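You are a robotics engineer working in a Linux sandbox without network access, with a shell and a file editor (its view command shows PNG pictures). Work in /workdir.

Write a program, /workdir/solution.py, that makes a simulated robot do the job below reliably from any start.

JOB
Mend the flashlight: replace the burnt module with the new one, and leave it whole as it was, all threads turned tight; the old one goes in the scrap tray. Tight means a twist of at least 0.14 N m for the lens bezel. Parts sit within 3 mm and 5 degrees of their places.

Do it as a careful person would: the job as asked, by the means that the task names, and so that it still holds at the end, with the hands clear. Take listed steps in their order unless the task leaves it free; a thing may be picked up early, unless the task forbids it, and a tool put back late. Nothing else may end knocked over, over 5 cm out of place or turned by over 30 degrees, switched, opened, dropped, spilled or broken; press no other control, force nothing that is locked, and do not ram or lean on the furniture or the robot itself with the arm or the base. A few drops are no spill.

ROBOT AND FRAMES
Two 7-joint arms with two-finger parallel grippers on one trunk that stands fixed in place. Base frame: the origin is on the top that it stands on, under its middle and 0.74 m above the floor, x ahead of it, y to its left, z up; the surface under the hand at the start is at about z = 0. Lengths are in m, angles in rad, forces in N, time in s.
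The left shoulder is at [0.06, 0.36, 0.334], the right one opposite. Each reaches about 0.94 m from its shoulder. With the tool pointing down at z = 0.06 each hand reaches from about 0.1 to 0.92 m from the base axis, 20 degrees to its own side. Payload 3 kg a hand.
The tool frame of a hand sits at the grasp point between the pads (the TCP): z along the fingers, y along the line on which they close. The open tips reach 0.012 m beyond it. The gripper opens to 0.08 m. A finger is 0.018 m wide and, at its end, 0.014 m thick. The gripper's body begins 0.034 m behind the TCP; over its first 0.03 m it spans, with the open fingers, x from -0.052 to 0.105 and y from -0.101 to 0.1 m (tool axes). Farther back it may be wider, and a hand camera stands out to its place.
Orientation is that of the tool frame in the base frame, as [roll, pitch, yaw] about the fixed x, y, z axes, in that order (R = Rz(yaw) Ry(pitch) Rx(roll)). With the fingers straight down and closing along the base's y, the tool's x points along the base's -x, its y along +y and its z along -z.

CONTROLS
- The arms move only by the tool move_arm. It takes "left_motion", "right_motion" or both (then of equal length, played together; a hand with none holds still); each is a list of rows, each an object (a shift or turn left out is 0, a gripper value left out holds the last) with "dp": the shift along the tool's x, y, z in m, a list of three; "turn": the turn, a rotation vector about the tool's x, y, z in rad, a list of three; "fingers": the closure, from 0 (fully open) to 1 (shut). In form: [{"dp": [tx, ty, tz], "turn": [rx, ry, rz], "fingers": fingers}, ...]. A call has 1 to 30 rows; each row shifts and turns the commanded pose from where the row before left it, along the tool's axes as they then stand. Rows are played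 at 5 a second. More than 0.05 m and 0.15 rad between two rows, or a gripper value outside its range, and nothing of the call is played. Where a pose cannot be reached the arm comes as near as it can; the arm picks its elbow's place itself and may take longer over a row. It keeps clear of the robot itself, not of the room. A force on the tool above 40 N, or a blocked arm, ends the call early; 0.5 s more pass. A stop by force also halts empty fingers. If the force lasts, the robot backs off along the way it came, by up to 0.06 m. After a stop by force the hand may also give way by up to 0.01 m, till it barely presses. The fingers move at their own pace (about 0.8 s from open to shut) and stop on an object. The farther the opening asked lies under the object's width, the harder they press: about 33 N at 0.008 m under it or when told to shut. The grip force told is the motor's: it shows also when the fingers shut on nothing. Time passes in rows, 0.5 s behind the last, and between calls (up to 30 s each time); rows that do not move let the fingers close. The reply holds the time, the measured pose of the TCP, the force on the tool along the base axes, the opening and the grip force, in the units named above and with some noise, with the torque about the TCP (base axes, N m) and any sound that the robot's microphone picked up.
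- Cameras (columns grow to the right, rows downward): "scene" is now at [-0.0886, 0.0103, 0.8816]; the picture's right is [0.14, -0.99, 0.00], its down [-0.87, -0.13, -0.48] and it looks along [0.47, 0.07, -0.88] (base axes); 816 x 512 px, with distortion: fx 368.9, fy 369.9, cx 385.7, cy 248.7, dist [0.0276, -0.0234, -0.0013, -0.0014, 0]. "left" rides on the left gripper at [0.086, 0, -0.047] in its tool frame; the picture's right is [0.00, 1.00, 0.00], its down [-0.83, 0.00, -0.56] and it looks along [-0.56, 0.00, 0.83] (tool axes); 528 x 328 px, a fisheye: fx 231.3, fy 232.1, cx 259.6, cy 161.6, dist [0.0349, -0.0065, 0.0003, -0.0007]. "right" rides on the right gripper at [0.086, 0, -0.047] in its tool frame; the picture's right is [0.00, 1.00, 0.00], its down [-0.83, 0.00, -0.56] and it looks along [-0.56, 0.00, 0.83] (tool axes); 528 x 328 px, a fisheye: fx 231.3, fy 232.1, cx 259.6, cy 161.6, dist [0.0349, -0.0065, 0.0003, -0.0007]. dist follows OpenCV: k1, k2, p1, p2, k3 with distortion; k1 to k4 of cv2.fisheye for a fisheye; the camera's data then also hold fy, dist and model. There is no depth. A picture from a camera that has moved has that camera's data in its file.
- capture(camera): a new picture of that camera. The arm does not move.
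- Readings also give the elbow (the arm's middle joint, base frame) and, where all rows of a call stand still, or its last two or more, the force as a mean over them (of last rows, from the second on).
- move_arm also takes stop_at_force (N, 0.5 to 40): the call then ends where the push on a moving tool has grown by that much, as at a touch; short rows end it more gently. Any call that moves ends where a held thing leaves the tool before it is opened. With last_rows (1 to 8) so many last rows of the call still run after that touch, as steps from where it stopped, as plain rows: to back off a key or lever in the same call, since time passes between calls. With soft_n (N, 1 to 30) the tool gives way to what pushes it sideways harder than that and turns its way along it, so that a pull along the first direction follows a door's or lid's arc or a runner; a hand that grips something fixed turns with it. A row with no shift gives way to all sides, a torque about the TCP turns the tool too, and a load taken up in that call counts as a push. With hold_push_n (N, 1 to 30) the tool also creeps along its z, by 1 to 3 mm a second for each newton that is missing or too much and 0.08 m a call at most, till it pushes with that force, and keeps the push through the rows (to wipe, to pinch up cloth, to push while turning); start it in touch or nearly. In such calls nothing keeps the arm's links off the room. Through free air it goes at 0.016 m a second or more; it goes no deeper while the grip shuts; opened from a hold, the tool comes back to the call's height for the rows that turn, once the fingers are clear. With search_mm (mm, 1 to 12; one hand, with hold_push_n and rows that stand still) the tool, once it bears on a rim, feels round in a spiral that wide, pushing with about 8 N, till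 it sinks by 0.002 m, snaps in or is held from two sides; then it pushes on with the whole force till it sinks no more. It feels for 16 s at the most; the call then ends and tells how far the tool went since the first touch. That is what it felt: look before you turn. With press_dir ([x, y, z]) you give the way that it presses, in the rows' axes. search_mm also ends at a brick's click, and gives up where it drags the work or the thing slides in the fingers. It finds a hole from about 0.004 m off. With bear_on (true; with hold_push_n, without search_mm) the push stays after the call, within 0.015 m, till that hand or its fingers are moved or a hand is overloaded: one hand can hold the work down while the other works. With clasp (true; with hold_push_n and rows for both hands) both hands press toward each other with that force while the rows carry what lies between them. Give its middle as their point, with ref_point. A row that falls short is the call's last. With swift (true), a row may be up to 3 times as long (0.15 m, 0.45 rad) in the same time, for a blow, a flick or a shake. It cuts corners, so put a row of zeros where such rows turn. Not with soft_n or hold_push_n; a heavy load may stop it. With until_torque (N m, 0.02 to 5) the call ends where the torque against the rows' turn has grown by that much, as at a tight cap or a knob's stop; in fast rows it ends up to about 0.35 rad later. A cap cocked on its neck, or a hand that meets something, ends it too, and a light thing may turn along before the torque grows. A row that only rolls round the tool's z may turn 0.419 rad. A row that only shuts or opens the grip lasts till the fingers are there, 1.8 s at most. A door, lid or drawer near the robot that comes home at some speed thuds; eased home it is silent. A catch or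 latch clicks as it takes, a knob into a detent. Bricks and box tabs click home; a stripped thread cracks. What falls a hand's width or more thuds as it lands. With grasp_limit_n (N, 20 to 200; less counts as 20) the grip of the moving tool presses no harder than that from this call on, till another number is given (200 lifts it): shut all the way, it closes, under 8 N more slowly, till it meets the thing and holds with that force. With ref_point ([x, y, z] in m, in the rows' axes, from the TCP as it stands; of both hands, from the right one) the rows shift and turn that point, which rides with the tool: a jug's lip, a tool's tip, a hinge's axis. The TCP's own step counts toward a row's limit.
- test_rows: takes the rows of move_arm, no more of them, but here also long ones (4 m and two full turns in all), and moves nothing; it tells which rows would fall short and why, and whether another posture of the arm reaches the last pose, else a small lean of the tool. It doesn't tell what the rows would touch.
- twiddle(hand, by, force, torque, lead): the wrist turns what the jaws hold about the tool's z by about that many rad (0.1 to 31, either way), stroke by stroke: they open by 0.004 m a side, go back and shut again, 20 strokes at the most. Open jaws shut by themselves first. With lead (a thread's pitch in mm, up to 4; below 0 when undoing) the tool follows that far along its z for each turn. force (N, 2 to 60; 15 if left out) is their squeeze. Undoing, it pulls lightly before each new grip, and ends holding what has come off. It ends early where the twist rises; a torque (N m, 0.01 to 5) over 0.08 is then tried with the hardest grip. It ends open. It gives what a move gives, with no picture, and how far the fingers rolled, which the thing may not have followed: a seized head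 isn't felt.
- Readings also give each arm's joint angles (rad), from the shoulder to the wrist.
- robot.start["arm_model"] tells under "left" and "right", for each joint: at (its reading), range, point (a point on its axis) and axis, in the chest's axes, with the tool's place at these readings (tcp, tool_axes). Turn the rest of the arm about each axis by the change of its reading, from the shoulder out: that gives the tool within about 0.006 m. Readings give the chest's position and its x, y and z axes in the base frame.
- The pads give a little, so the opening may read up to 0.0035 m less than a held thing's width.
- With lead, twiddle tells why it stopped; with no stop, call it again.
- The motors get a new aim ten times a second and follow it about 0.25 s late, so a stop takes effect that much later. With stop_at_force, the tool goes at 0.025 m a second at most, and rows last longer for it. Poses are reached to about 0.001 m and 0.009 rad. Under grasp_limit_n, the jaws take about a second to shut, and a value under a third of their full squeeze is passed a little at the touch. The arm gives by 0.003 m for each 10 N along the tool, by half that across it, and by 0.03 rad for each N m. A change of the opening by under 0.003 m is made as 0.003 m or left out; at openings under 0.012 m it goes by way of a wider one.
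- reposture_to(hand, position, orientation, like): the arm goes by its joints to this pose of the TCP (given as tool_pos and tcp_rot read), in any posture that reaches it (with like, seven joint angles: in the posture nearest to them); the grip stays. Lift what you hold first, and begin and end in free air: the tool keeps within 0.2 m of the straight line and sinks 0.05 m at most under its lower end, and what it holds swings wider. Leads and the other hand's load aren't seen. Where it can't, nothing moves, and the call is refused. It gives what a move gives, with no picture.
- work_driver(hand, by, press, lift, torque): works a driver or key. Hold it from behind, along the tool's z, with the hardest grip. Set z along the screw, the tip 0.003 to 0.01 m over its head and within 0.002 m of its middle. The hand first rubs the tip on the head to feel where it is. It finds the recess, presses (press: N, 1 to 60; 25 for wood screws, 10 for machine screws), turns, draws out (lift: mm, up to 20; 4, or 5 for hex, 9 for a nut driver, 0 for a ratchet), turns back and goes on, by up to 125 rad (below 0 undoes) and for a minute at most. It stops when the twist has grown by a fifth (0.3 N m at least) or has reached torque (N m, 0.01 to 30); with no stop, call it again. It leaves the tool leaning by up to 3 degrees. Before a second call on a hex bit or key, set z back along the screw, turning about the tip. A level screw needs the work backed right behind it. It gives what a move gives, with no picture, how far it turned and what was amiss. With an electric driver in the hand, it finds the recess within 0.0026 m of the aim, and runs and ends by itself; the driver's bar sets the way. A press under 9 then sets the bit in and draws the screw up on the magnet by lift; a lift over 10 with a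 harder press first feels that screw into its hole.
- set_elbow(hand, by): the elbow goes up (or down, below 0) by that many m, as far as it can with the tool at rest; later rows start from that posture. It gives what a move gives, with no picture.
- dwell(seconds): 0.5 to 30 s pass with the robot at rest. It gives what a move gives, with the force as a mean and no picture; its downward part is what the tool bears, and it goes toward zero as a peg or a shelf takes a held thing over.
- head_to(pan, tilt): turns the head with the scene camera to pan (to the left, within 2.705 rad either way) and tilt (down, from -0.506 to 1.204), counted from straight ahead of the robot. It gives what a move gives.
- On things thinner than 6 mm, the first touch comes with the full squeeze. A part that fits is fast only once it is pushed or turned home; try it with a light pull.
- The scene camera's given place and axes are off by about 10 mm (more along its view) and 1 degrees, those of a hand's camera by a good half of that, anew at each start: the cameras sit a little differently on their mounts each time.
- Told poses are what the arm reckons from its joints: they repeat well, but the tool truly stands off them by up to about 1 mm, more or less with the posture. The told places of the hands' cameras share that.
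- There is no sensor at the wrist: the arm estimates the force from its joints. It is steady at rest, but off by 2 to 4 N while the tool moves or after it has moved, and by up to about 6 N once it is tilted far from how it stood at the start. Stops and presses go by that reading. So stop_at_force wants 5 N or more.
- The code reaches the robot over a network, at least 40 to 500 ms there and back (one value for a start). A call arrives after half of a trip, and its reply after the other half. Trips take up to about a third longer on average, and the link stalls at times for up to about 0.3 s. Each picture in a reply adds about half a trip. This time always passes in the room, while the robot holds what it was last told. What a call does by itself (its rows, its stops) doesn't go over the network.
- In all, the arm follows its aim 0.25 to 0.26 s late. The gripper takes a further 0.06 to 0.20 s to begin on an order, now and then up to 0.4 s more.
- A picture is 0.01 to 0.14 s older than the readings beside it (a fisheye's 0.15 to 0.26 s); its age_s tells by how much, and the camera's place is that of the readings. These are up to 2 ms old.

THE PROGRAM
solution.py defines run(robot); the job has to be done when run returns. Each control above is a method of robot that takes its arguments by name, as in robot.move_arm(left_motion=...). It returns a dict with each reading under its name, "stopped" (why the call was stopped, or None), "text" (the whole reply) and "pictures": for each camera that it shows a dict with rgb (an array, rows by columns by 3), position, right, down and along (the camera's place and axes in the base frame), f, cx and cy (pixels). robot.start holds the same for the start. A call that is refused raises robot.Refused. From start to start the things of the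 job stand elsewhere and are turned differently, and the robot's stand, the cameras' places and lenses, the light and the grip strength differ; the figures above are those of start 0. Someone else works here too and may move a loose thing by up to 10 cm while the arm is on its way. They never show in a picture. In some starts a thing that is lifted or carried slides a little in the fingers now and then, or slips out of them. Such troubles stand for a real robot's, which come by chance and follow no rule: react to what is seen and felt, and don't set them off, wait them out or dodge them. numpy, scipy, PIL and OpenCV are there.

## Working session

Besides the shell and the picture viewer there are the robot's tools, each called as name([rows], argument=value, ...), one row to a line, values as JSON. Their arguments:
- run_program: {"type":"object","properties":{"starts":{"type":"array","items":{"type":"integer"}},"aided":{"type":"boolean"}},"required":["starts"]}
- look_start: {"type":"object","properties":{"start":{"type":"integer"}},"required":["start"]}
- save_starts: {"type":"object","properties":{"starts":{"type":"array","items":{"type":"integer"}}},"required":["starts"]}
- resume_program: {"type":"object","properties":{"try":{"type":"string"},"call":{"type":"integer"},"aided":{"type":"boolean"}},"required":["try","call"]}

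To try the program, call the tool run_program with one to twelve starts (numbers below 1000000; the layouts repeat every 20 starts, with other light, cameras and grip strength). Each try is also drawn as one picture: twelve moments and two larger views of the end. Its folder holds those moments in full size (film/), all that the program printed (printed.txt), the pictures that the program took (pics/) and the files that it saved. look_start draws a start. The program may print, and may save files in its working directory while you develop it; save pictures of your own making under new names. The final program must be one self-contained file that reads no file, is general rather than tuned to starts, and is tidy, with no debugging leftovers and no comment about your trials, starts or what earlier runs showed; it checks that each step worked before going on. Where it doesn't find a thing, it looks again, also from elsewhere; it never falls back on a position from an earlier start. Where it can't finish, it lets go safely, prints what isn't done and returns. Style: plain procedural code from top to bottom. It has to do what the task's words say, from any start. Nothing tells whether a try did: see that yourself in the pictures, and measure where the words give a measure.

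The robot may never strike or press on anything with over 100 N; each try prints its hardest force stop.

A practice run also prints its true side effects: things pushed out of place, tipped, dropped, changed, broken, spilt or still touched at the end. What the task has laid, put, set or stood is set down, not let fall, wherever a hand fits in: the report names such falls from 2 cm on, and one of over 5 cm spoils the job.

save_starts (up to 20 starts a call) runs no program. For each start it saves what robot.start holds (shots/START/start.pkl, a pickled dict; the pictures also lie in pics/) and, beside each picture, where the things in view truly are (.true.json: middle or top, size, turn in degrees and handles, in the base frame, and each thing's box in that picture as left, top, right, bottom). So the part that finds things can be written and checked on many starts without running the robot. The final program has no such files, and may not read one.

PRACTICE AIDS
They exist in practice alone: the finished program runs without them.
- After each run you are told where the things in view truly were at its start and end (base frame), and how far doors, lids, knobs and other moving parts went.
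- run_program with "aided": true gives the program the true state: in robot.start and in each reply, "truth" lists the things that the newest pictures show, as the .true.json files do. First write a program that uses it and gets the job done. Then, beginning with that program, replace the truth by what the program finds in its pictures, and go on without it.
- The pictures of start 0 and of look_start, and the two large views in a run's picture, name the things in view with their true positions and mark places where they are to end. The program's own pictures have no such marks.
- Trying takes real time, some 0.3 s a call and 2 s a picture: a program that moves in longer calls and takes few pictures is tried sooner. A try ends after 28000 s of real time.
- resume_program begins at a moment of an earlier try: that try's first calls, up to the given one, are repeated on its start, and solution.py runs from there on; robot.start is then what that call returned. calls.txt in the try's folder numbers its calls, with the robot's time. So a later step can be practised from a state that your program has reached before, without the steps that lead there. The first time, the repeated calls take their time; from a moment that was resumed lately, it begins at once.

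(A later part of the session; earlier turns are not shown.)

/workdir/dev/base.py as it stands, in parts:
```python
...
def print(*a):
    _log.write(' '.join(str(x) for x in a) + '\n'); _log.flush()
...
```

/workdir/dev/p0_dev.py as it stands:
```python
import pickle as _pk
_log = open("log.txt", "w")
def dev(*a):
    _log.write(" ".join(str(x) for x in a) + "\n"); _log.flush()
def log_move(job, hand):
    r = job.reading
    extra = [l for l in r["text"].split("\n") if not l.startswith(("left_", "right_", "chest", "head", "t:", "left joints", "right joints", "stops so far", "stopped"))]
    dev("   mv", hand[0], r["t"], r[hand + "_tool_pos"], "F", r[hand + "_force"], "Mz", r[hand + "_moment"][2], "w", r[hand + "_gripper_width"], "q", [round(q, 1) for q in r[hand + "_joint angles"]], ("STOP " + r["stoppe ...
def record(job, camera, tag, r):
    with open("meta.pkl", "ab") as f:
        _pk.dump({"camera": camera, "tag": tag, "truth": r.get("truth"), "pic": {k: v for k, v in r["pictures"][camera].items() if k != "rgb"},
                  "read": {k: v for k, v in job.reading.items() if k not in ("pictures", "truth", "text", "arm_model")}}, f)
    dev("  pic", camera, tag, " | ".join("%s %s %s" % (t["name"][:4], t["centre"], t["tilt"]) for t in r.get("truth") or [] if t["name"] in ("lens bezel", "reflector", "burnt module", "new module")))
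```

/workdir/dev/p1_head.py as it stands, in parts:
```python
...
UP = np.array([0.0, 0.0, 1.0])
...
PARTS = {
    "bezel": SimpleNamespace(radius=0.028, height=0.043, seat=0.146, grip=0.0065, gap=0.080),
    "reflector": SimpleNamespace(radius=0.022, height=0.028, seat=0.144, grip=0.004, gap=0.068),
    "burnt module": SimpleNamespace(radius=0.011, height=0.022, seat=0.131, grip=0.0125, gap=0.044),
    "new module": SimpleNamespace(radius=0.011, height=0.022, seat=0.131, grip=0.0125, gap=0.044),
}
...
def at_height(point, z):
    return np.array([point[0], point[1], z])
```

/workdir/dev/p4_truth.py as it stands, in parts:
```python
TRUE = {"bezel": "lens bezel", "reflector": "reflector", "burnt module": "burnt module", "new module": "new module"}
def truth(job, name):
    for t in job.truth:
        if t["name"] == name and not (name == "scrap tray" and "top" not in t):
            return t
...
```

```bash
cd /workdir; cat dev/p3_plan.py dev/p4_truth.py
```

```text
# ---------------------------------------------------------------- finding room for a hand

def box_points(low, high, spacing=0.012):
    lines = [np.linspace(a, b, max(2, math.ceil((b - a) / spacing) + 1)) for a, b in zip(low, high)]
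    points = np.stack(np.meshgrid(*lines), -1).reshape(-1, 3)
    return points[np.any(np.isclose(points, low) | np.isclose(points, high), axis=1)]


def ring_points(radius, heights, count=20):
    angles = np.linspace(0, 2 * math.pi, count, endpoint=False)
    return np.array([[radius * math.cos(a), radius * math.sin(a), z] for z in heights for a in angles])


HAND_BODY = np.vstack([
    box_points([-0.022, -0.102, -0.105], [0.022, 0.102, -0.034], 0.018),    # palm
    box_points([-0.053, -0.017, -0.082], [-0.028, 0.017, -0.043]),          # box on the palm's back
    box_points([0.072, -0.018, -0.080], [0.110, 0.018, -0.042]),            # camera
    box_points([0.020, -0.006, -0.095], [0.075, 0.006, -0.065], 0.02),      # its stalk
    box_points([-0.035, -0.090, -0.140], [0.035, -0.040, -0.105], 0.025),   # grip on the flange
    ring_points(0.046, [-0.095, -0.12, -0.145, -0.17, -0.20, -0.23])])      # flange and wrist


def finger_points(gap):
    finger = np.vstack([box_points([-0.009, gap / 2, -0.006], [0.009, gap / 2 + 0.014, 0.012], 0.009),
                        box_points([-0.011, gap / 2 + 0.015, -0.034], [0.011, gap / 2 + 0.03, -0.02])])
    return np.vstack([finger, finger * [1, -1, 1]])


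def obstacles(job, without):
    """What stands on the table, as boxes (middle, axes, half sizes, radius by which the sides are rounded out)."""
    lamp, turned = job.lamp, spin(job.holder_yaw)
    top = max([NECK_Z] + [job.parts[name].middle[2] + PARTS[name].height / 2
                          for name in job.parts if name != without and on_lamp(job, name)])
    boxes = [(at_height(lamp, 0.006), turned, [0.043, 0.056, 0.006], 0.0),
             (at_height(lamp, 0.030), turned, [0.028, 0.034, 0.031], 0.0),
             (at_height(lamp, 0.070), turned, [0.018, 0.023, 0.040], 0.0),
             (at_height(lamp, (0.104 + top) / 2), turned, [0.0, 0.0, (top - 0.104) / 2], 0.028)]
    tray, turned = at_height(job.tray.middle, TRAY_RIM_Z / 2), spin(job.tray.yaw)
    for k in (0, 1):
        half = np.append(TRAY_HALF, TRAY_RIM_Z / 2)
        half[k] = 0.002
        boxes += [(tray + sign * turned[:, k] * (TRAY_HALF[k] - 0.002), turned, half, 0.0) for sign in (-1, 1)]
    if job.leaflet:
        axes = spin(job.leaflet.yaw) @ Rotation.from_euler("y", LEAFLET_LEAN).as_matrix()
        middle = at_height(job.leaflet.foot, 0.0) + axes @ [0.05, 0.0, LEAFLET_LENGTH / 2]
        boxes.append((middle, axes, [0.05, LEAFLET_WIDTH / 2, LEAFLET_LENGTH / 2], 0.0))
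    for name, part in job.parts.items():
        if name != without and not on_lamp(job, name):
            boxes.append((part.middle, frame_round(part.axis), [0.0, 0.0, PARTS[name].height / 2], PARTS[name].radius))
    return boxes


def frame_round(axis):
    side = unit(np.cross(axis, [1.0, 0.0, 0.0] if abs(axis[0]) < 0.7 else UP))
    return np.column_stack([np.cross(side, axis), side, axis])


def distances(points, boxes):
    nearest = np.full(points.shape[:-1], np.inf)
    for middle, axes, half, radius in boxes:
        beyond = np.abs((points - middle) @ axes) - half
        flat = np.linalg.norm(np.maximum(beyond[..., :2], 0), axis=-1) + np.minimum(beyond[..., :2].max(-1), 0) - radius
        gap = np.hypot(np.maximum(flat, 0), np.maximum(beyond[..., 2], 0)) + np.minimum(np.maximum(flat, beyond[..., 2]), 0)
        nearest = np.minimum(nearest, gap)
    return nearest


def room(boxes, hand, tcp, yaw, lean, gap):
    """The least distance between the hand and the things on its way down to this pose."""
    axes = tool_axes(yaw, lean)
    back = -axes[:, 2] * max(0.0, 0.09 - tcp[2]) / math.cos(lean)
    way = np.array([tcp, tcp + back / 3, tcp + back * 2 / 3, tcp + back, tcp + back + 0.04 * UP])
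    inward = unit(at_height(SHOULDER[hand] - tcp[:2], 0.0))
    body = way[:, None] + HAND_BODY @ axes.T
    fingers = way[:, None] + finger_points(gap) @ axes.T
    wrist = way - 0.207 * axes[:, 2] + 0.088 * inward
    least = min(distances(body, boxes).min(), body[..., 2].min() - MAT_Z, distances(wrist, boxes).min() - 0.07)
    return min(least, 3 * distances(fingers, boxes).min())


def reach_cost(hand, tcp, yaw, lean):
    wrist = tcp - 0.207 * tool_axes(yaw, lean)[:, 2]
    span = np.linalg.norm(wrist[:2] - SHOULDER[hand])
    twist = abs(wrap(yaw - middle_yaw(hand, tcp)))
    return (0.05 * max(0.0, 0.44 - span) + 0.5 * max(0.0, 0.345 - span) + 0.3 * max(0.0, span - 0.70)
            + 0.001 * twist + 0.1 * max(0.0, twist - WRIST_SWING))


def best_pose(job, hand, name, poses):
    """Of the poses (tcp, yaw, lean), the one with most room that the arm reaches with ease."""
    boxes = obstacles(job, name)
    best = None
    for tcp, yaw, lean in poses:
        cost = reach_cost(hand, tcp, yaw, lean) + 0.02 * abs(lean)
        if best is None or 0.03 - cost > best.merit:
            free = room(boxes, hand, tcp, yaw, lean, PARTS[name].gap)
            if best is None or min(free, 0.03) - cost > best.merit:
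                best = SimpleNamespace(hand=hand, tcp=tcp, yaw=yaw, lean=lean, room=free, merit=min(free, 0.03) - cost)
    return best


YAWS = np.radians(np.arange(0, 360, 10))


def grip_point(name, middle, lean):
    """Where the TCP takes an upright part; leaning fingers reach lower, so they take it higher up."""
    return middle + UP * (PARTS[name].grip + 0.012 * (math.cos(lean) - 1) + 0.009 * abs(math.sin(lean)))


def plan_grasp(job, hand, name):
    middle = job.parts[name].middle
    leans = [0.0] if on_lamp(job, name) else [0.0, -0.15, 0.15, -0.3, 0.3, -0.44, 0.45]
    return best_pose(job, hand, name, [(grip_point(name, middle, lean), yaw, lean) for lean in leans for yaw in YAWS])


def plan_release(job, hand, name, middle, lean):
    return best_pose(job, hand, name, [(grip_point(name, middle, lean), yaw, lean) for yaw in YAWS])


def on_lamp(job, name):
    middle = job.parts[name].middle
    return middle[2] > 0.1 and np.linalg.norm(middle[:2] - job.lamp) < 0.04


def in_tray(job, point, margin=0.0):
    return bool(np.all(np.abs(spin(job.tray.yaw)[:2, :2].T @ (point[:2] - job.tray.middle)) < TRAY_HALF - margin))


def free_spot(job, name):
    """A place on the bare mat, away from everything, that both hands or at least one reach well."""
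    grid = job.lamp + np.stack(np.meshgrid(np.arange(-0.12, 0.25, 0.01), np.arange(-0.25, 0.251, 0.01)), -1).reshape(-1, 2)
    boxes = obstacles(job, name)
    points = np.column_stack([grid, np.full(len(grid), 0.02)])
    merit = np.minimum(distances(points, boxes), 0.10) + np.minimum(mat_margin(job, grid), 0.08)
    merit -= 0.1 * np.linalg.norm(grid - job.lamp, axis=1)
    merit -= [1.0 if in_tray(job, point) else 0.0 for point in grid]
    for hand in HANDS:
        merit -= 0.05 * np.maximum(0.0, 0.36 - np.linalg.norm(grid - SHOULDER[hand], axis=1))
    return at_height(grid[np.argmax(merit)], MAT_Z + PARTS[name].height / 2)


TRUE = {"bezel": "lens bezel", "reflector": "reflector", "burnt module": "burnt module", "new module": "new module"}
def truth(job, name):
    for t in job.truth:
        if t["name"] == name and not (name == "scrap tray" and "top" not in t):
            return t
def picture(job, camera, tag):
    r = job.robot.capture(camera=camera)
    job.truth = r["truth"]
    record(job, camera, tag, r)
    t = truth(job, "scrap tray")
    job.tray = SimpleNamespace(middle=np.array(t["top"][:2]), yaw=math.radians(t["yaw"]))
    for name in PARTS:
        t = truth(job, TRUE[name])
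        if t:
            job.parts[name] = SimpleNamespace(middle=np.array(t["centre"]), axis=UP, tilt=t["tilt"])
def mat_margin(job, grid):
    d = grid - job.lamp
    return np.minimum(d[:, 0] + 0.13, 0.27 - np.abs(d[:, 1]))
def survey(job):
    picture(job, "scene", "scene")
    job.lamp = job.parts["bezel"].middle[:2].copy()
    job.holder_yaw = 0.0
    t = truth(job, "flashlight leaflet")
    yaw = math.radians(t["yaw"] + 90)
    job.leaflet = SimpleNamespace(foot=np.array(t["centre"][:2]) - 0.0965 * np.array([math.cos(yaw), math.sin(yaw)]), yaw=yaw)
    rng = np.random.default_rng()
    guess = job.lamp + rng.normal(0, 0.004, 2)
    for hand in sorted(HANDS, key=lambda h: np.linalg.norm(job.lamp - SHOULDER[h])):
        mid = middle_yaw(hand, job.lamp)
        for off, z, yaw in [((0.03, SIDE[hand] * -0.06), 0.33, 0.0), ((0, 0), 0.21, mid + SIDE[hand] * 2.1), ((0, 0), 0.21, mid), ((0, 0), 0.21, mid - SIDE[hand] * 2.1), ((0.02, -SIDE[hand] * 0.07), 0.30, mid - SIDE[hand] * 1.2)]:
            target = at_height(guess + off, z)
            if z > 0.32: travel(job, hand, target, yaw)
            else: move(job, hand, target, yaw)
            picture(job, hand, "calib")
```

```bash
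cd /workdir; cat dev/p5_task_aided.py; cat dev/geo.py; cat dev/sheet.py
```

```text
def roll(job, hand, by, z, per, **options):
    """Turns the hand about its own axis (clockwise from above if by is above 0) while it goes to the height z."""
    count = math.ceil(abs(by) / per)
    drop = tool_pose(job, hand)[0][2] - z
    return play(job, hand, [{"dp": [0.0, 0.0, drop / count], "turn": [0.0, 0.0, by / count]}] * count, **options)


def wrist_angle(job, hand):
    position, axes = tool_pose(job, hand)
    return wrap(yaw_and_lean(axes)[0] - middle_yaw(hand, position))


def regrip(job, hand, wrist, z):
    set_gap(job, hand, 0.072)
    roll(job, hand, wrist_angle(job, hand) - wrist + 1e-6, z, 0.4)
    settle(job, hand, at_height(job.lamp, z), middle_yaw(hand, job.lamp) + wrist)
    set_gap(job, hand, 0.0)


def unscrew(job, hand):
    z = 0.148
    yaw = middle_yaw(hand, job.lamp) - 2.05
    set_gap(job, hand, 0.08)
    travel(job, hand, at_height(job.lamp, 0.21), yaw)
    picture(job, hand, "hover whole")
    move(job, hand, at_height(job.lamp, z), yaw, step=0.012)
    for stroke in range(5):
        regrip(job, hand, -2.05, z)
        z = min(z + THREAD_PITCH * 4.1 / 2 / math.pi, 0.1525)
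        roll(job, hand, -4.1, z, 0.3)
    set_gap(job, hand, 0.08)
    rise(job, hand, 0.21)
    picture(job, hand, "loose")


def screw(job, hand):
    z = tool_pose(job, hand)[0][2]
    turned = 0.0
    for stroke in range(8):
        before = wrist_angle(job, hand)
        by = min(before + 2.05, 2.9 if turned > 13.5 else 4.2)
        if by > 0.3:
            stopped = roll(job, hand, by, z - THREAD_PITCH * by / 2 / math.pi, 0.1 if turned > 13.5 else 0.25, until_torque=0.4)
            turned += before - wrist_angle(job, hand)
            z -= THREAD_PITCH * (before - wrist_angle(job, hand)) / 2 / math.pi
            dev("turned", round(turned, 2), stopped)
            if stopped:
                break
        regrip(job, hand, 2.05, z)
    set_gap(job, hand, 0.072)
    zero = job.reading[hand + "_moment"][2]
    set_gap(job, hand, 0.0)
    for _ in range(12):
        roll(job, hand, 0.015, z, 0.015)
        if job.reading[hand + "_moment"][2] - zero > TIGHT_TORQUE:
            break
    dev("tight", job.reading[hand + "_moment"][2] - zero)
    set_gap(job, hand, 0.08)
    rise(job, hand, 0.21)
    picture(job, hand, "done")


def goal_point(job, name, goal):
    if goal == "lamp":
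        return at_height(job.lamp, PARTS[name].seat)
    if goal == "tray":
        return at_height(job.tray.middle, TRAY_FLOOR_Z + PARTS[name].height / 2)
    return free_spot(job, name)


def above(pose, distance):
    return pose.tcp - tool_axes(pose.yaw, pose.lean)[:, 2] * distance if pose.tcp[2] < 0.1 else pose.tcp + UP * distance


def bring(job, name, goal):
    for attempt in range(6):
        target = goal_point(job, name, goal)
        plans = []
        for hand in HANDS:
            grasp = plan_grasp(job, hand, name)
            release = plan_release(job, hand, name, target, grasp.lean)
            plans.append((min(grasp.merit, release.merit) + 0.2 * (grasp.merit + release.merit) + 0.003 * (hand == job.hand), grasp, release))
        _, grasp, release = max(plans, key=lambda p: p[0])
        hand = job.hand = grasp.hand
        dev("BRING", name, goal, hand, "tilt", job.parts[name].tilt, "grasp", grasp.tcp.round(3), round(grasp.yaw, 2), grasp.lean, round(grasp.room, 3), "release", release.tcp.round(3), round(release.yaw, 2), round(release.room, 3))
        if job.parts[name].tilt > 20:
            picture(job, "scene", "toppled")
            raise Unfinished("toppled")
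        set_gap(job, hand, PARTS[name].gap)
        was = job.parts[name].middle
        travel(job, hand, above(grasp, 0.065), grasp.yaw, grasp.lean)
        picture(job, hand, "hover " + name)
        if np.linalg.norm(job.parts[name].middle - was) > 0.004:
            dev("MOVED", name, was, job.parts[name].middle)
            continue
        move(job, hand, above(grasp, 0.025), grasp.yaw, grasp.lean, step=0.015)
        if move(job, hand, grasp.tcp, grasp.yaw, grasp.lean, step=0.005, stop_at_force=10):
            dev("BUMP")
        settle(job, hand, grasp.tcp, grasp.yaw, grasp.lean)
        set_gap(job, hand, 0.0)
        picture(job, hand, "gripped " + name)
        inhand = tool_pose(job, hand)[1].T @ (job.parts[name].middle - tool_pose(job, hand)[0])
        lost = not holds(job, hand, name) or travel(job, hand, above(release, 0.045 if name == "bezel" else 0.035), release.yaw, release.lean) or not holds(job, hand, name)
        if lost:
            dev("LOST", name, "at", tool_pose(job, hand)[0])
            set_gap(job, hand, 0.08)
            picture(job, hand, "lost " + name)
            rise(job, hand, TRAVEL_Z)
            picture(job, hand, "lost " + name)
            dev("LANDED", name, job.parts[name].middle, job.parts[name].tilt)
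            continue
        picture(job, hand, "held " + name)
        p, R = tool_pose(job, hand)
        now = R.T @ (job.parts[name].middle - p)
        if np.linalg.norm(now - inhand) > 0.0018 or job.parts[name].tilt > 1:
            dev("SLID", name, (now - inhand).round(4), job.parts[name].tilt)
        target = goal_point(job, name, goal) if goal != "mat" else target
        release.tcp = target - R @ now if np.linalg.norm(now - inhand) > 0.0018 else grip_point(name, target, release.lean)
        settle(job, hand, above(release, 0.03), release.yaw, release.lean)
        stopped = move(job, hand, release.tcp - 0.005 * UP, release.yaw, release.lean, step=0.003, stop_at_force=6)
        dev("DOWN", name, round(tool_pose(job, hand)[0][2] - release.tcp[2], 4), bool(stopped))
        if name == "bezel" and goal == "lamp":
            screw(job, hand)
            return
        set_gap(job, hand, PARTS[name].gap)
        move(job, hand, above(release, 0.065), release.yaw, release.lean, step=0.02)
        picture(job, hand, "placed " + name)
        return
    raise Unfinished(name)


def run(robot):
    job = SimpleNamespace(robot=robot, reading=robot.start, parts={}, leaflet=None, tray=None)
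    try:
        for hand in HANDS:
            rest(job, hand)
        survey(job)
        job.hand = max(HANDS, key=lambda h: np.linalg.norm(job.lamp - SHOULDER[h]))
        unscrew(job, job.hand)
        for name, goal in [("bezel", "mat"), ("reflector", "mat"), ("burnt module", "tray"), ("new module", "lamp"), ("reflector", "lamp"), ("bezel", "lamp")]:
            bring(job, name, goal)
    except Unfinished as e:
        print("not done", e)
    for hand in HANDS:
        rest(job, hand)
import numpy as np, cv2, pickle
from scipy.spatial.transform import Rotation as Rot
def project(pic, P):
    P=np.atleast_2d(P)-np.array(pic['position'])
    x,y,z=P@np.array(pic['right']),P@np.array(pic['down']),P@np.array(pic['along'])
    k=pic['dist']
    if pic['model']=='fisheye':
        r=np.hypot(x,y)+1e-12; t=np.arctan2(r,z); t2=t*t
        s=t*(1+t2*(k[0]+t2*(k[1]+t2*(k[2]+t2*k[3]))))/r
        u,v=x*s,y*s
    else:
        a,b=x/z,y/z; r2=a*a+b*b; s=1+r2*(k[0]+r2*(k[1]+r2*k[4]))
        u=a*s+2*k[2]*a*b+k[3]*(r2+2*a*a); v=b*s+k[2]*(r2+2*b*b)+2*k[3]*a*b
    return np.stack([pic['cx']+pic['f']*u,pic['cy']+pic['fy']*v],-1)
def ortho(pic,c,half,z,res=0.0005):
    a=np.arange(-half,half,res); A,B=np.meshgrid(a,a,indexing='ij')
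    P=np.stack([c[0]-A,c[1]-B,0*A+z],-1)
    uv=project(pic,P.reshape(-1,3)).reshape(*A.shape,2).astype(np.float32)
    return cv2.remap(np.ascontiguousarray(pic['rgb'][...,::-1]),uv[...,0],uv[...,1],cv2.INTER_CUBIC)
def hit(pic,uv,z):
    from scipy.optimize import least_squares
    return least_squares(lambda p:(project(pic,[p[0],p[1],z])[0]-uv),[0.3,0]).x
import sys,cv2,numpy as np,glob
out,scale,cols=sys.argv[1],float(sys.argv[2]),int(sys.argv[3])
ims=[]
for f in sys.argv[4:]:
    i=cv2.imread(f)
    if i.shape[:2]!=(328,528): i=cv2.resize(i,(528,328),interpolation=cv2.INTER_AREA)
    i=cv2.resize(i,None,fx=scale,fy=scale,interpolation=cv2.INTER_CUBIC if scale>1 else cv2.INTER_AREA)
    cv2.putText(i,f.split('/')[-1],(5,15),0,0.5,(0,255,255),1)
    ims.append(i)
while len(ims)%cols: ims.append(ims[0]*0)
cv2.imwrite(out,np.vstack([np.hstack(ims[k:k+cols]) for k in range(0,len(ims),cols)]))
```

```bash
cd /workdir/dev; cat p0_dev.py p1_head.py p2_motion.py p3_plan.py p4_truth.py p5_task_aided.py > ../solution.py; python3 -c "import ast;ast.parse(open('/workdir/solution.py').read())"
```

```text
(no output)
```

run_program(starts=[1,11], aided=true)

```text
start 1: the program crashed; ended at 11 s after 6 calls; force stops 0; side effects: none; picture: runs/015_start1/film.png
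truly, at the start (base frame, m): new module middle [0.27, -0.115, 0.013], turned -87.0 degrees; reflector middle [0.325, -0.03, 0.144], turned -90.0 degrees; lens bezel middle [0.325, -0.03, 0.142], turned -90.0 degrees; scrap tray top [0.285, 0.129, 0.006], turned -74.0 degrees; flashlight leaflet middle [0.544, -0.002, 0.135], turned -88.0 degrees; carton of reflectors middle [0.59, -0.435, 0.075], turned -94.0 degrees; flashlight middle [0.325, -0.03, 0.071], turned -90.0 degrees; brass thumb nut middle [0.44, 0.34, 0.009], turned -90.0 degrees; brass thumb nut middle [0.44, 0.415, 0.009], turned -90.0 degrees; short led strip middle [0.31, 0.312, 0.027], turned 180.0 degrees; short led strip middle [0.31, 0.343, 0.027], turned 180.0 degrees
truly, at the end (base frame, m): new module middle [0.27, -0.115, 0.013], turned -87.0 degrees; reflector middle [0.325, -0.03, 0.144], turned -90.0 degrees; lens bezel middle [0.325, -0.03, 0.142], turned -90.0 degrees; scrap tray top [0.285, 0.129, 0.006], turned -74.0 degrees; red work lamp middle [0.365, -0.67, 0.028], turned -90.0 degrees; pressure bar middle [0.365, 0.492, 0.009], turned 0.0 degrees; carton of reflectors middle [0.59, -0.435, 0.075], turned -94.0 degrees; jig leaflet middle [0.634, 0.69, 0.135], turned -90.0 degrees; short led strip middle [0.31, 0.436, 0.027], turned 180.0 degrees; yellow work lamp middle [0.365, -0.775, 0.028], turned -90.0 degrees; short led strip middle [0.31, 0.405, 0.027], turned 180.0 degrees; brass thumb nut middle [0.44, 0.415, 0.009], turned -90.0 degrees; short led strip middle [0.31, 0.374, 0.027], turned 180.0 degrees
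Traceback (most recent call last):
  File "solution.py", line 488, in run
    survey(job)
    ~~~~~~^^^^^
  File "solution.py", line 341, in survey
    yaw = math.radians(t["yaw"] + 90)
                       ~^^^^^^^
TypeError: 'NoneType' object is not subscriptable

start 11: the program crashed; ended at 9 s after 5 calls; force stops 0; side effects: none; picture: runs/015_start11/film.png
truly, at the start (base frame, m): new module middle [0.215, 0.044, 0.013], turned -135.0 degrees; reflector middle [0.275, 0.02, 0.144], turned -90.0 degrees; lens bezel middle [0.275, 0.02, 0.142], turned -90.0 degrees; burnt module middle [0.275, 0.02, 0.131], turned -90.0 degrees; scrap tray top [0.242, 0.193, 0.006], turned -85.0 degrees; flashlight leaflet middle [0.509, 0.004, 0.135], turned -86.0 degrees; brass thumb nut middle [0.39, 0.39, 0.009], turned -90.0 degrees; flashlight middle [0.275, 0.02, 0.071], turned -90.0 degrees; brass thumb nut middle [0.39, 0.465, 0.009], turned -90.0 degrees; short led strip middle [0.259, 0.362, 0.027], turned 180.0 degrees; carton of reflectors middle [0.54, -0.385, 0.075], turned -94.0 degrees; short led strip middle [0.259, 0.393, 0.027], turned 180.0 degrees; short led strip middle [0.259, 0.424, 0.027], turned 180.0 degrees; short led strip middle [0.259, 0.455, 0.027], turned 180.0 degrees
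truly, at the end (base frame, m): new module middle [0.215, 0.044, 0.013], turned -135.0 degrees; reflector middle [0.275, 0.02, 0.144], turned -90.0 degrees; lens bezel middle [0.275, 0.02, 0.142], turned -90.0 degrees; burnt module middle [0.275, 0.02, 0.131], turned -90.0 degrees; scrap tray top [0.242, 0.193, 0.006], turned -85.0 degrees; red work lamp middle [0.315, -0.62, 0.028], turned -90.0 degrees; jig leaflet middle [0.584, 0.74, 0.135], turned -90.0 degrees; pressure bar middle [0.315, 0.542, 0.009], turned 0.0 degrees; carton of reflectors middle [0.54, -0.385, 0.075], turned -94.0 degrees; brass thumb nut middle [0.39, 0.465, 0.009], turned -90.0 degrees; short led strip middle [0.259, 0.486, 0.027], turned 180.0 degrees; yellow work lamp middle [0.315, -0.725, 0.028], turned -90.0 degrees; short led strip middle [0.259, 0.455, 0.027], turned 180.0 degrees; short led strip middle [0.259, 0.424, 0.027], turned 180.0 degrees; brass thumb nut middle [0.39, 0.39, 0.009], turned -90.0 degrees; short led strip middle [0.259, 0.393, 0.027], turned 180.0 degrees
Traceback (most recent call last):
  File "solution.py", line 488, in run
    survey(job)
    ~~~~~~^^^^^
  File "solution.py", line 341, in survey
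    yaw = math.radians(t["yaw"] + 90)
                       ~^^^^^^^
TypeError: 'NoneType' object is not subscriptable
```

```bash
cd /workdir; cat runs/015_start1/log.txt; python3 - <<'E'
import pickle
f=open('runs/015_start1/meta.pkl','rb')
m=pickle.load(f)
for t in m['truth']: print(t)
E
```

```text
   mv l 2.1 [0.5116, 0.4047, 0.4002] F [1.8, -1.9, 0.0] Mz 0.11 w 0.0801 q [0.0, -0.3, -0.1, 2.2, -0.0, 1.2, -0.3]  
   mv l 4.3 [0.4002, 0.5804, 0.4004] F [0.4, -2.6, 0.3] Mz 0.14 w 0.0801 q [-0.2, -0.5, -0.3, 2.4, -0.2, 1.3, -0.6]  
   mv r 5.4 [0.5488, -0.2192, 0.3305] F [-0.2, 0.2, -1.1] Mz 0.03 w 0.0801 q [0.2, -0.1, 0.1, 2.2, 0.0, 1.1, 0.3]  
   mv r 7.9 [0.4741, -0.3997, 0.3999] F [-1.3, 0.2, -0.4] Mz 0.04 w 0.0801 q [0.1, -0.4, -0.1, 2.3, -0.1, 1.2, -0.3]  
   mv r 10.1 [0.4005, -0.5801, 0.3999] F [-0.5, 0.8, 0.6] Mz 0.01 w 0.0801 q [-0.1, -0.5, -0.4, 2.4, -0.2, 1.3, -0.6]  
  pic scene scene new  [0.27, -0.115, 0.013] 0 | refl [0.325, -0.03, 0.144] 0 | lens [0.325, -0.03, 0.142] 0
{'name': 'new module', 'centre': [0.27, -0.115, 0.013], 'size': [0.022, 0.022, 0.022], 'yaw': -87.0, 'tilt': 0, 'foot_top_z': [0.002, 0.024]}
{'name': 'reflector', 'centre': [0.325, -0.03, 0.144], 'size': [0.044, 0.044, 0.028], 'yaw': -90.0, 'tilt': 0, 'foot_top_z': [0.13, 0.158]}
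{'name': 'lens bezel', 'centre': [0.325, -0.03, 0.142], 'size': [0.056, 0.056, 0.043], 'yaw': -90.0, 'tilt': 0, 'foot_top_z': [0.12, 0.163]}
{'name': 'scrap tray', 'top': [0.285, 0.129, 0.006], 'size': [0.114, 0.094], 'yaw': -74.0}
{'name': 'red work lamp', 'centre': [0.365, -0.67, 0.028], 'size': [0.084, 0.07, 0.052], 'yaw': -90.0, 'tilt': 0, 'foot_top_z': [0.002, 0.054]}
{'name': 'pressure bar', 'centre': [0.365, 0.492, 0.009], 'size': [0.294, 0.014, 0.014], 'yaw': 0.0, 'tilt': 0, 'foot_top_z': [0.002, 0.016]}
{'name': 'carton of reflectors', 'centre': [0.59, -0.435, 0.075], 'size': [0.2, 0.24, 0.15], 'yaw': -94.0, 'tilt': 0, 'foot_top_z': [0.0, 0.15]}
{'name': 'jig leaflet', 'centre': [0.634, 0.69, 0.135], 'size': [0.42, 0.193, 0.265], 'yaw': -90.0, 'tilt': 0, 'foot_top_z': [0.002, 0.267]}
{'name': 'short led strip', 'centre': [0.31, 0.436, 0.027], 'size': [0.177, 0.022, 0.006], 'yaw': 180.0, 'tilt': 0, 'foot_top_z': [0.024, 0.03]}
{'name': 'yellow work lamp', 'centre': [0.365, -0.775, 0.028], 'size': [0.084, 0.07, 0.052], 'yaw': -90.0, 'tilt': 0, 'foot_top_z': [0.002, 0.054]}
{'name': 'short led strip', 'centre': [0.31, 0.405, 0.027], 'size': [0.177, 0.022, 0.006], 'yaw': 180.0, 'tilt': 0, 'foot_top_z': [0.024, 0.03]}
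{'name': 'brass thumb nut', 'centre': [0.44, 0.415, 0.009], 'size': [0.026, 0.026, 0.013], 'yaw': -90.0, 'tilt': 0, 'foot_top_z': [0.002, 0.015]}
{'name': 'short led strip', 'centre': [0.31, 0.374, 0.027], 'size': [0.177, 0.022, 0.006], 'yaw': 180.0, 'tilt': 0, 'foot_top_z': [0.024, 0.03]}
```

```bash
cd /workdir/dev; python3 - <<'E'
s=open('p4_truth.py').read()
s=s.replace('''    t = truth(job, "scrap tray")
    job.tray =''','''    t = truth(job, "scrap tray")
    if t: job.tray =''')
s=s.replace('''    job.holder_yaw = 0.0
    t = truth''','''    job.holder_yaw = 0.0
    job.truth = job.robot.start["truth"]
    for name in PARTS:
        if name not in job.parts:
            t = truth(job, TRUE[name])
            job.parts[name] = SimpleNamespace(middle=np.array(t["centre"]) if t else at_height(job.lamp, PARTS[name].seat), axis=UP, tilt=0)
    t = truth''')
open('p4_truth.py','w').write(s)
E
cat p0_dev.py p1_head.py p2_motion.py p3_plan.py p4_truth.py p5_task_aided.py > ../solution.py; python3 - <<'E'
import pickle,glob
for s in range(20):
    st=pickle.load(open(f'/workdir/shots/{s}/start.pkl','rb'))
    print(s, 'truth' in st, list(st.keys())[:3] if s==0 else '')
E
```

```text
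0 False ['stopped', 'text', 't']
1 False 
2 False 
3 False 
4 False 
5 False 
6 False 
7 False 
8 False 
9 False 
10 False 
11 False 
12 False 
13 False 
14 False 
15 False 
16 False 
17 False 
18 False 
19 False 
```

run_program(starts=[1,11], aided=true)

```text
start 1: the program ran to its end; ended at 436 s after 224 calls; force stops 0; side effects: none; picture: runs/016_start1/film.png
truly, at the start (base frame, m): new module middle [0.27, -0.115, 0.013], turned -87.0 degrees; reflector middle [0.325, -0.03, 0.144], turned -90.0 degrees; lens bezel middle [0.325, -0.03, 0.142], turned -90.0 degrees; scrap tray top [0.285, 0.129, 0.006], turned -74.0 degrees; flashlight leaflet middle [0.544, -0.002, 0.135], turned -88.0 degrees; carton of reflectors middle [0.59, -0.435, 0.075], turned -94.0 degrees; flashlight middle [0.325, -0.03, 0.071], turned -90.0 degrees; brass thumb nut middle [0.44, 0.34, 0.009], turned -90.0 degrees; brass thumb nut middle [0.44, 0.415, 0.009], turned -90.0 degrees; short led strip middle [0.31, 0.312, 0.027], turned 180.0 degrees; short led strip middle [0.31, 0.343, 0.027], turned 180.0 degrees
truly, at the end (base frame, m): new module middle [0.325, -0.03, 0.131], turned -24.0 degrees; reflector middle [0.326, -0.03, 0.144], turned -90.0 degrees; lens bezel middle [0.325, -0.03, 0.142], turned 1.0 degrees; burnt module middle [0.285, 0.13, 0.017], turned -100.0 degrees; scrap tray top [0.285, 0.129, 0.006], turned -74.0 degrees; red work lamp middle [0.365, -0.67, 0.028], turned -90.0 degrees; pressure bar middle [0.365, 0.492, 0.009], turned 0.0 degrees; carton of reflectors middle [0.59, -0.435, 0.075], turned -94.0 degrees; jig leaflet middle [0.634, 0.69, 0.135], turned -90.0 degrees; short led strip middle [0.31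, 0.436, 0.027], turned 180.0 degrees; short led strip middle [0.31, 0.405, 0.027], turned 180.0 degrees; yellow work lamp middle [0.365, -0.775, 0.028], turned -90.0 degrees; brass thumb nut middle [0.44, 0.415, 0.009], turned -90.0 degrees; short led strip middle [0.31, 0.374, 0.027], turned 180.0 degrees

start 11: the program ran to its end; ended at 443 s after 243 calls; force stops 0; side effects: none; picture: runs/016_start11/film.png
truly, at the start (base frame, m): new module middle [0.215, 0.044, 0.013], turned -135.0 degrees; reflector middle [0.275, 0.02, 0.144], turned -90.0 degrees; lens bezel middle [0.275, 0.02, 0.142], turned -90.0 degrees; burnt module middle [0.275, 0.02, 0.131], turned -90.0 degrees; scrap tray top [0.242, 0.193, 0.006], turned -85.0 degrees; flashlight leaflet middle [0.509, 0.004, 0.135], turned -86.0 degrees; brass thumb nut middle [0.39, 0.39, 0.009], turned -90.0 degrees; flashlight middle [0.275, 0.02, 0.071], turned -90.0 degrees; brass thumb nut middle [0.39, 0.465, 0.009], turned -90.0 degrees; short led strip middle [0.259, 0.362, 0.027], turned 180.0 degrees; carton of reflectors middle [0.54, -0.385, 0.075], turned -94.0 degrees; short led strip middle [0.259, 0.393, 0.027], turned 180.0 degrees; short led strip middle [0.259, 0.424, 0.027], turned 180.0 degrees; short led strip middle [0.259, 0.455, 0.027], turned 180.0 degrees
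truly, at the end (base frame, m): new module middle [0.275, 0.02, 0.131], turned 22.0 degrees; reflector middle [0.275, 0.02, 0.144], turned -11.0 degrees; lens bezel middle [0.275, 0.02, 0.142], turned 1.0 degrees; burnt module middle [0.242, 0.193, 0.017], turned -68.0 degrees; scrap tray top [0.242, 0.193, 0.006], turned -85.0 degrees; red work lamp middle [0.315, -0.62, 0.028], turned -90.0 degrees; jig leaflet middle [0.584, 0.74, 0.135], turned -90.0 degrees; pressure bar middle [0.315, 0.542, 0.009], turned 0.0 degrees; carton of reflectors middle [0.54, -0.385, 0.075], turned -94.0 degrees; brass thumb nut middle [0.39, 0.465, 0.009], turned -90.0 degrees; short led strip middle [0.259, 0.486, 0.027], turned 180.0 degrees; yellow work lamp middle [0.315, -0.725, 0.028], turned -90.0 degrees; short led strip middle [0.259, 0.455, 0.027], turned 180.0 degrees; short led strip middle [0.259, 0.424, 0.027], turned 180.0 degrees; brass thumb nut middle [0.39, 0.39, 0.009], turned -90.0 degrees; short led strip middle [0.259, 0.393, 0.027], turned 180.0 degrees
```

```bash
cd /workdir; for r in runs/016_*; do echo $r; grep -E "^(BRING|LOST|LANDED|SLID|MOVED|BUMP|DOWN|turned|tight)|NOTE" $r/log.txt | cut -c1-220; done
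```

```text
runs/016_start1
BRING bezel mat left tilt 0 grasp [ 0.325 -0.03   0.152] 4.54 0.0 0.028 release [ 0.355 -0.19   0.03 ] 4.36 0.026
DOWN bezel 0.0001 True
BRING reflector mat left tilt 0 grasp [ 0.325 -0.03   0.148] 4.54 0.0 0.018 release [ 0.405 -0.12   0.02 ] 0.17 0.013
DOWN reflector 0.0 True
BRING burnt module tray left tilt 0 grasp [ 0.325 -0.03   0.144] 4.54 0.0 0.005 release [0.285 0.129 0.03 ] 4.36 0.034
DOWN burnt module -0.0001 True
BRING new module lamp left tilt 0 grasp [ 0.27  -0.115  0.028] 3.32 0.3 0.026 release [ 0.325 -0.03   0.146] 4.54 0.005
DOWN new module 0.0002 True
BRING reflector lamp left tilt 0 grasp [ 0.404 -0.12   0.021] 0.17 0.15 0.016 release [ 0.325 -0.03   0.149] 4.54 0.018
DOWN reflector 0.0001 True
BRING bezel lamp left tilt 0 grasp [ 0.354 -0.19   0.031] 4.36 0.15 0.033 release [ 0.325 -0.03   0.154] 4.54 0.026
DOWN bezel -0.0004 True
turned 2.07 None
turned 6.18 None
turned 10.29 None
turned 14.4 None
turned 17.3 None
turned 18.85 stopped in row 17 (left hand): the torque grew by the amount asked; the commanded pose is now the measured one
tight 0.4
runs/016_start11
BRING bezel mat left tilt 0 grasp [0.275 0.02  0.152] 4.54 0.0 0.028 release [ 0.315 -0.14   0.03 ] 4.36 0.025
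DOWN bezel -0.0006 True
BRING reflector mat left tilt 0 grasp [0.274 0.02  0.148] 3.14 0.0 0.018 release [ 0.225 -0.1    0.02 ] 3.49 0.022
DOWN reflector -0.0001 True
BRING burnt module tray right tilt 0 grasp [0.275 0.02  0.144] 1.92 0.0 0.005 release [0.242 0.193 0.03 ] 2.27 0.033
DOWN burnt module 0.0001 True
BRING new module lamp right tilt 0 grasp [0.215 0.044 0.028] 6.11 -0.44 0.011 release [0.275 0.02  0.146] 2.62 0.005
DOWN new module -0.0005 True
BRING reflector lamp left tilt 0 grasp [ 0.225 -0.1    0.021] 3.49 0.15 0.029 release [0.275 0.02  0.149] 4.54 0.018
DOWN reflector -0.0006 True
BRING bezel lamp left tilt 0 grasp [ 0.314 -0.14   0.031] 4.36 0.15 0.041 release [0.275 0.02  0.154] 4.54 0.026
DOWN bezel -0.0003 True
turned 2.1 None
turned 6.2 None
turned 10.3 None
turned 14.41 None
turned 17.3 None
turned 18.85 stopped in row 16 (left hand): the torque grew by the amount asked; the commanded pose is now the measured one
tight 0.74
```

View /workdir/runs/016_start11/film.png

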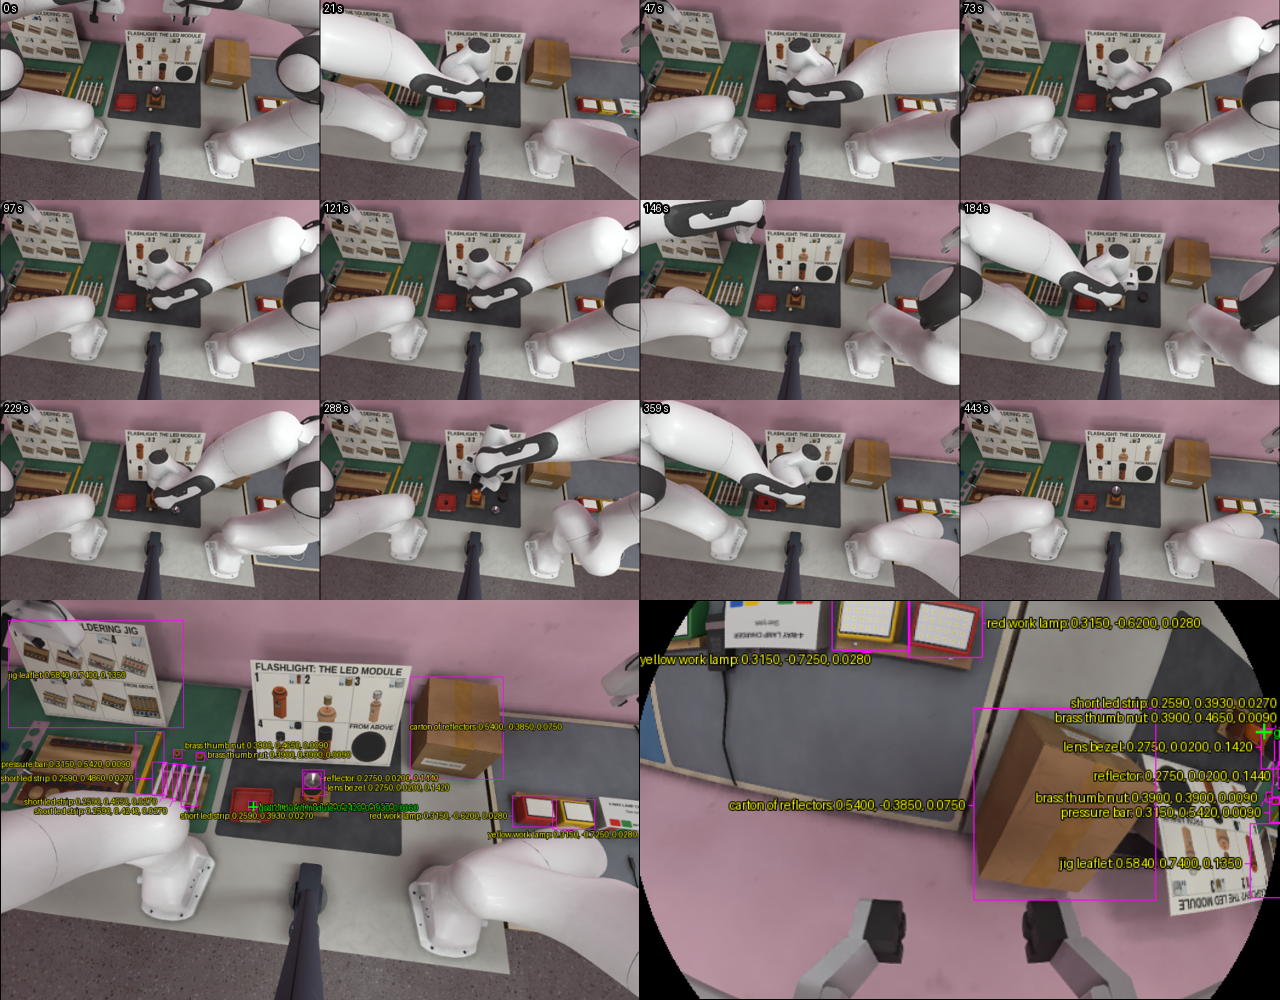

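```bash
cd /workdir; ls runs/016_start11/pics | grep png | tr '\n' ' '; grep "pic " runs/016_start11/log.txt | awk '{print NR, $2,$3,$4,$5}' | tr '\n' ';'; python3 dev/sheet.py my/s1.png 0.8 4 $(ls runs/016_start11/pics/*.png | sed -n 5,20p); python3 dev/sheet.py my/s2.png 0.8 4 $(ls runs/016_start11/pics/*.png | sed -n 21,40p)
```

```text
000_left.png 000_right.png 000_scene.png 006_scene.png 010_left.png 012_left.png 015_left.png 017_left.png 020_left.png 028_right.png 031_right.png 033_right.png 036_right.png 039_right.png 044_right.png 088_right.png 099_left.png 106_left.png 111_left.png 118_left.png 123_left.png 130_left.png 135_left.png 141_left.png 150_right.png 157_right.png 161_right.png 168_right.png 174_right.png 180_right.png 186_right.png 193_right.png 202_left.png 208_left.png 214_left.png 220_left.png 226_left.png 231_left.png 236_left.png 281_left.png 1 scene scene new [0.215,;2 left calib new [0.215,;3 left calib new [0.215,;4 left calib new [0.215,;5 left calib new [0.215,;6 left calib new [0.215,;7 right calib new [0.215,;8 right calib new [0.215,;9 right calib new [0.215,;10 right calib new [0.215,;11 right calib new [0.215,;12 right hover whole new;13 right loose new [0.215,;14 left hover bezel new;15 left gripped bezel new;16 left held bezel new;17 left placed bezel new;18 left hover reflector new;19 left gripped reflector new;20 left held reflector new;21 left placed reflector new;22 right hover burnt module;23 right gripped burnt module;24 right held burnt module;25 right placed burnt module;26 right hover new module;27 right gripped new module;28 right held new module;29 right placed new module;30 left hover reflector new;31 left gripped reflector new;32 left held reflector new;33 left placed reflector new;34 left hover bezel new;35 left gripped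 bezel new;36 left held bezel new;37 left done new [0.275,;
```

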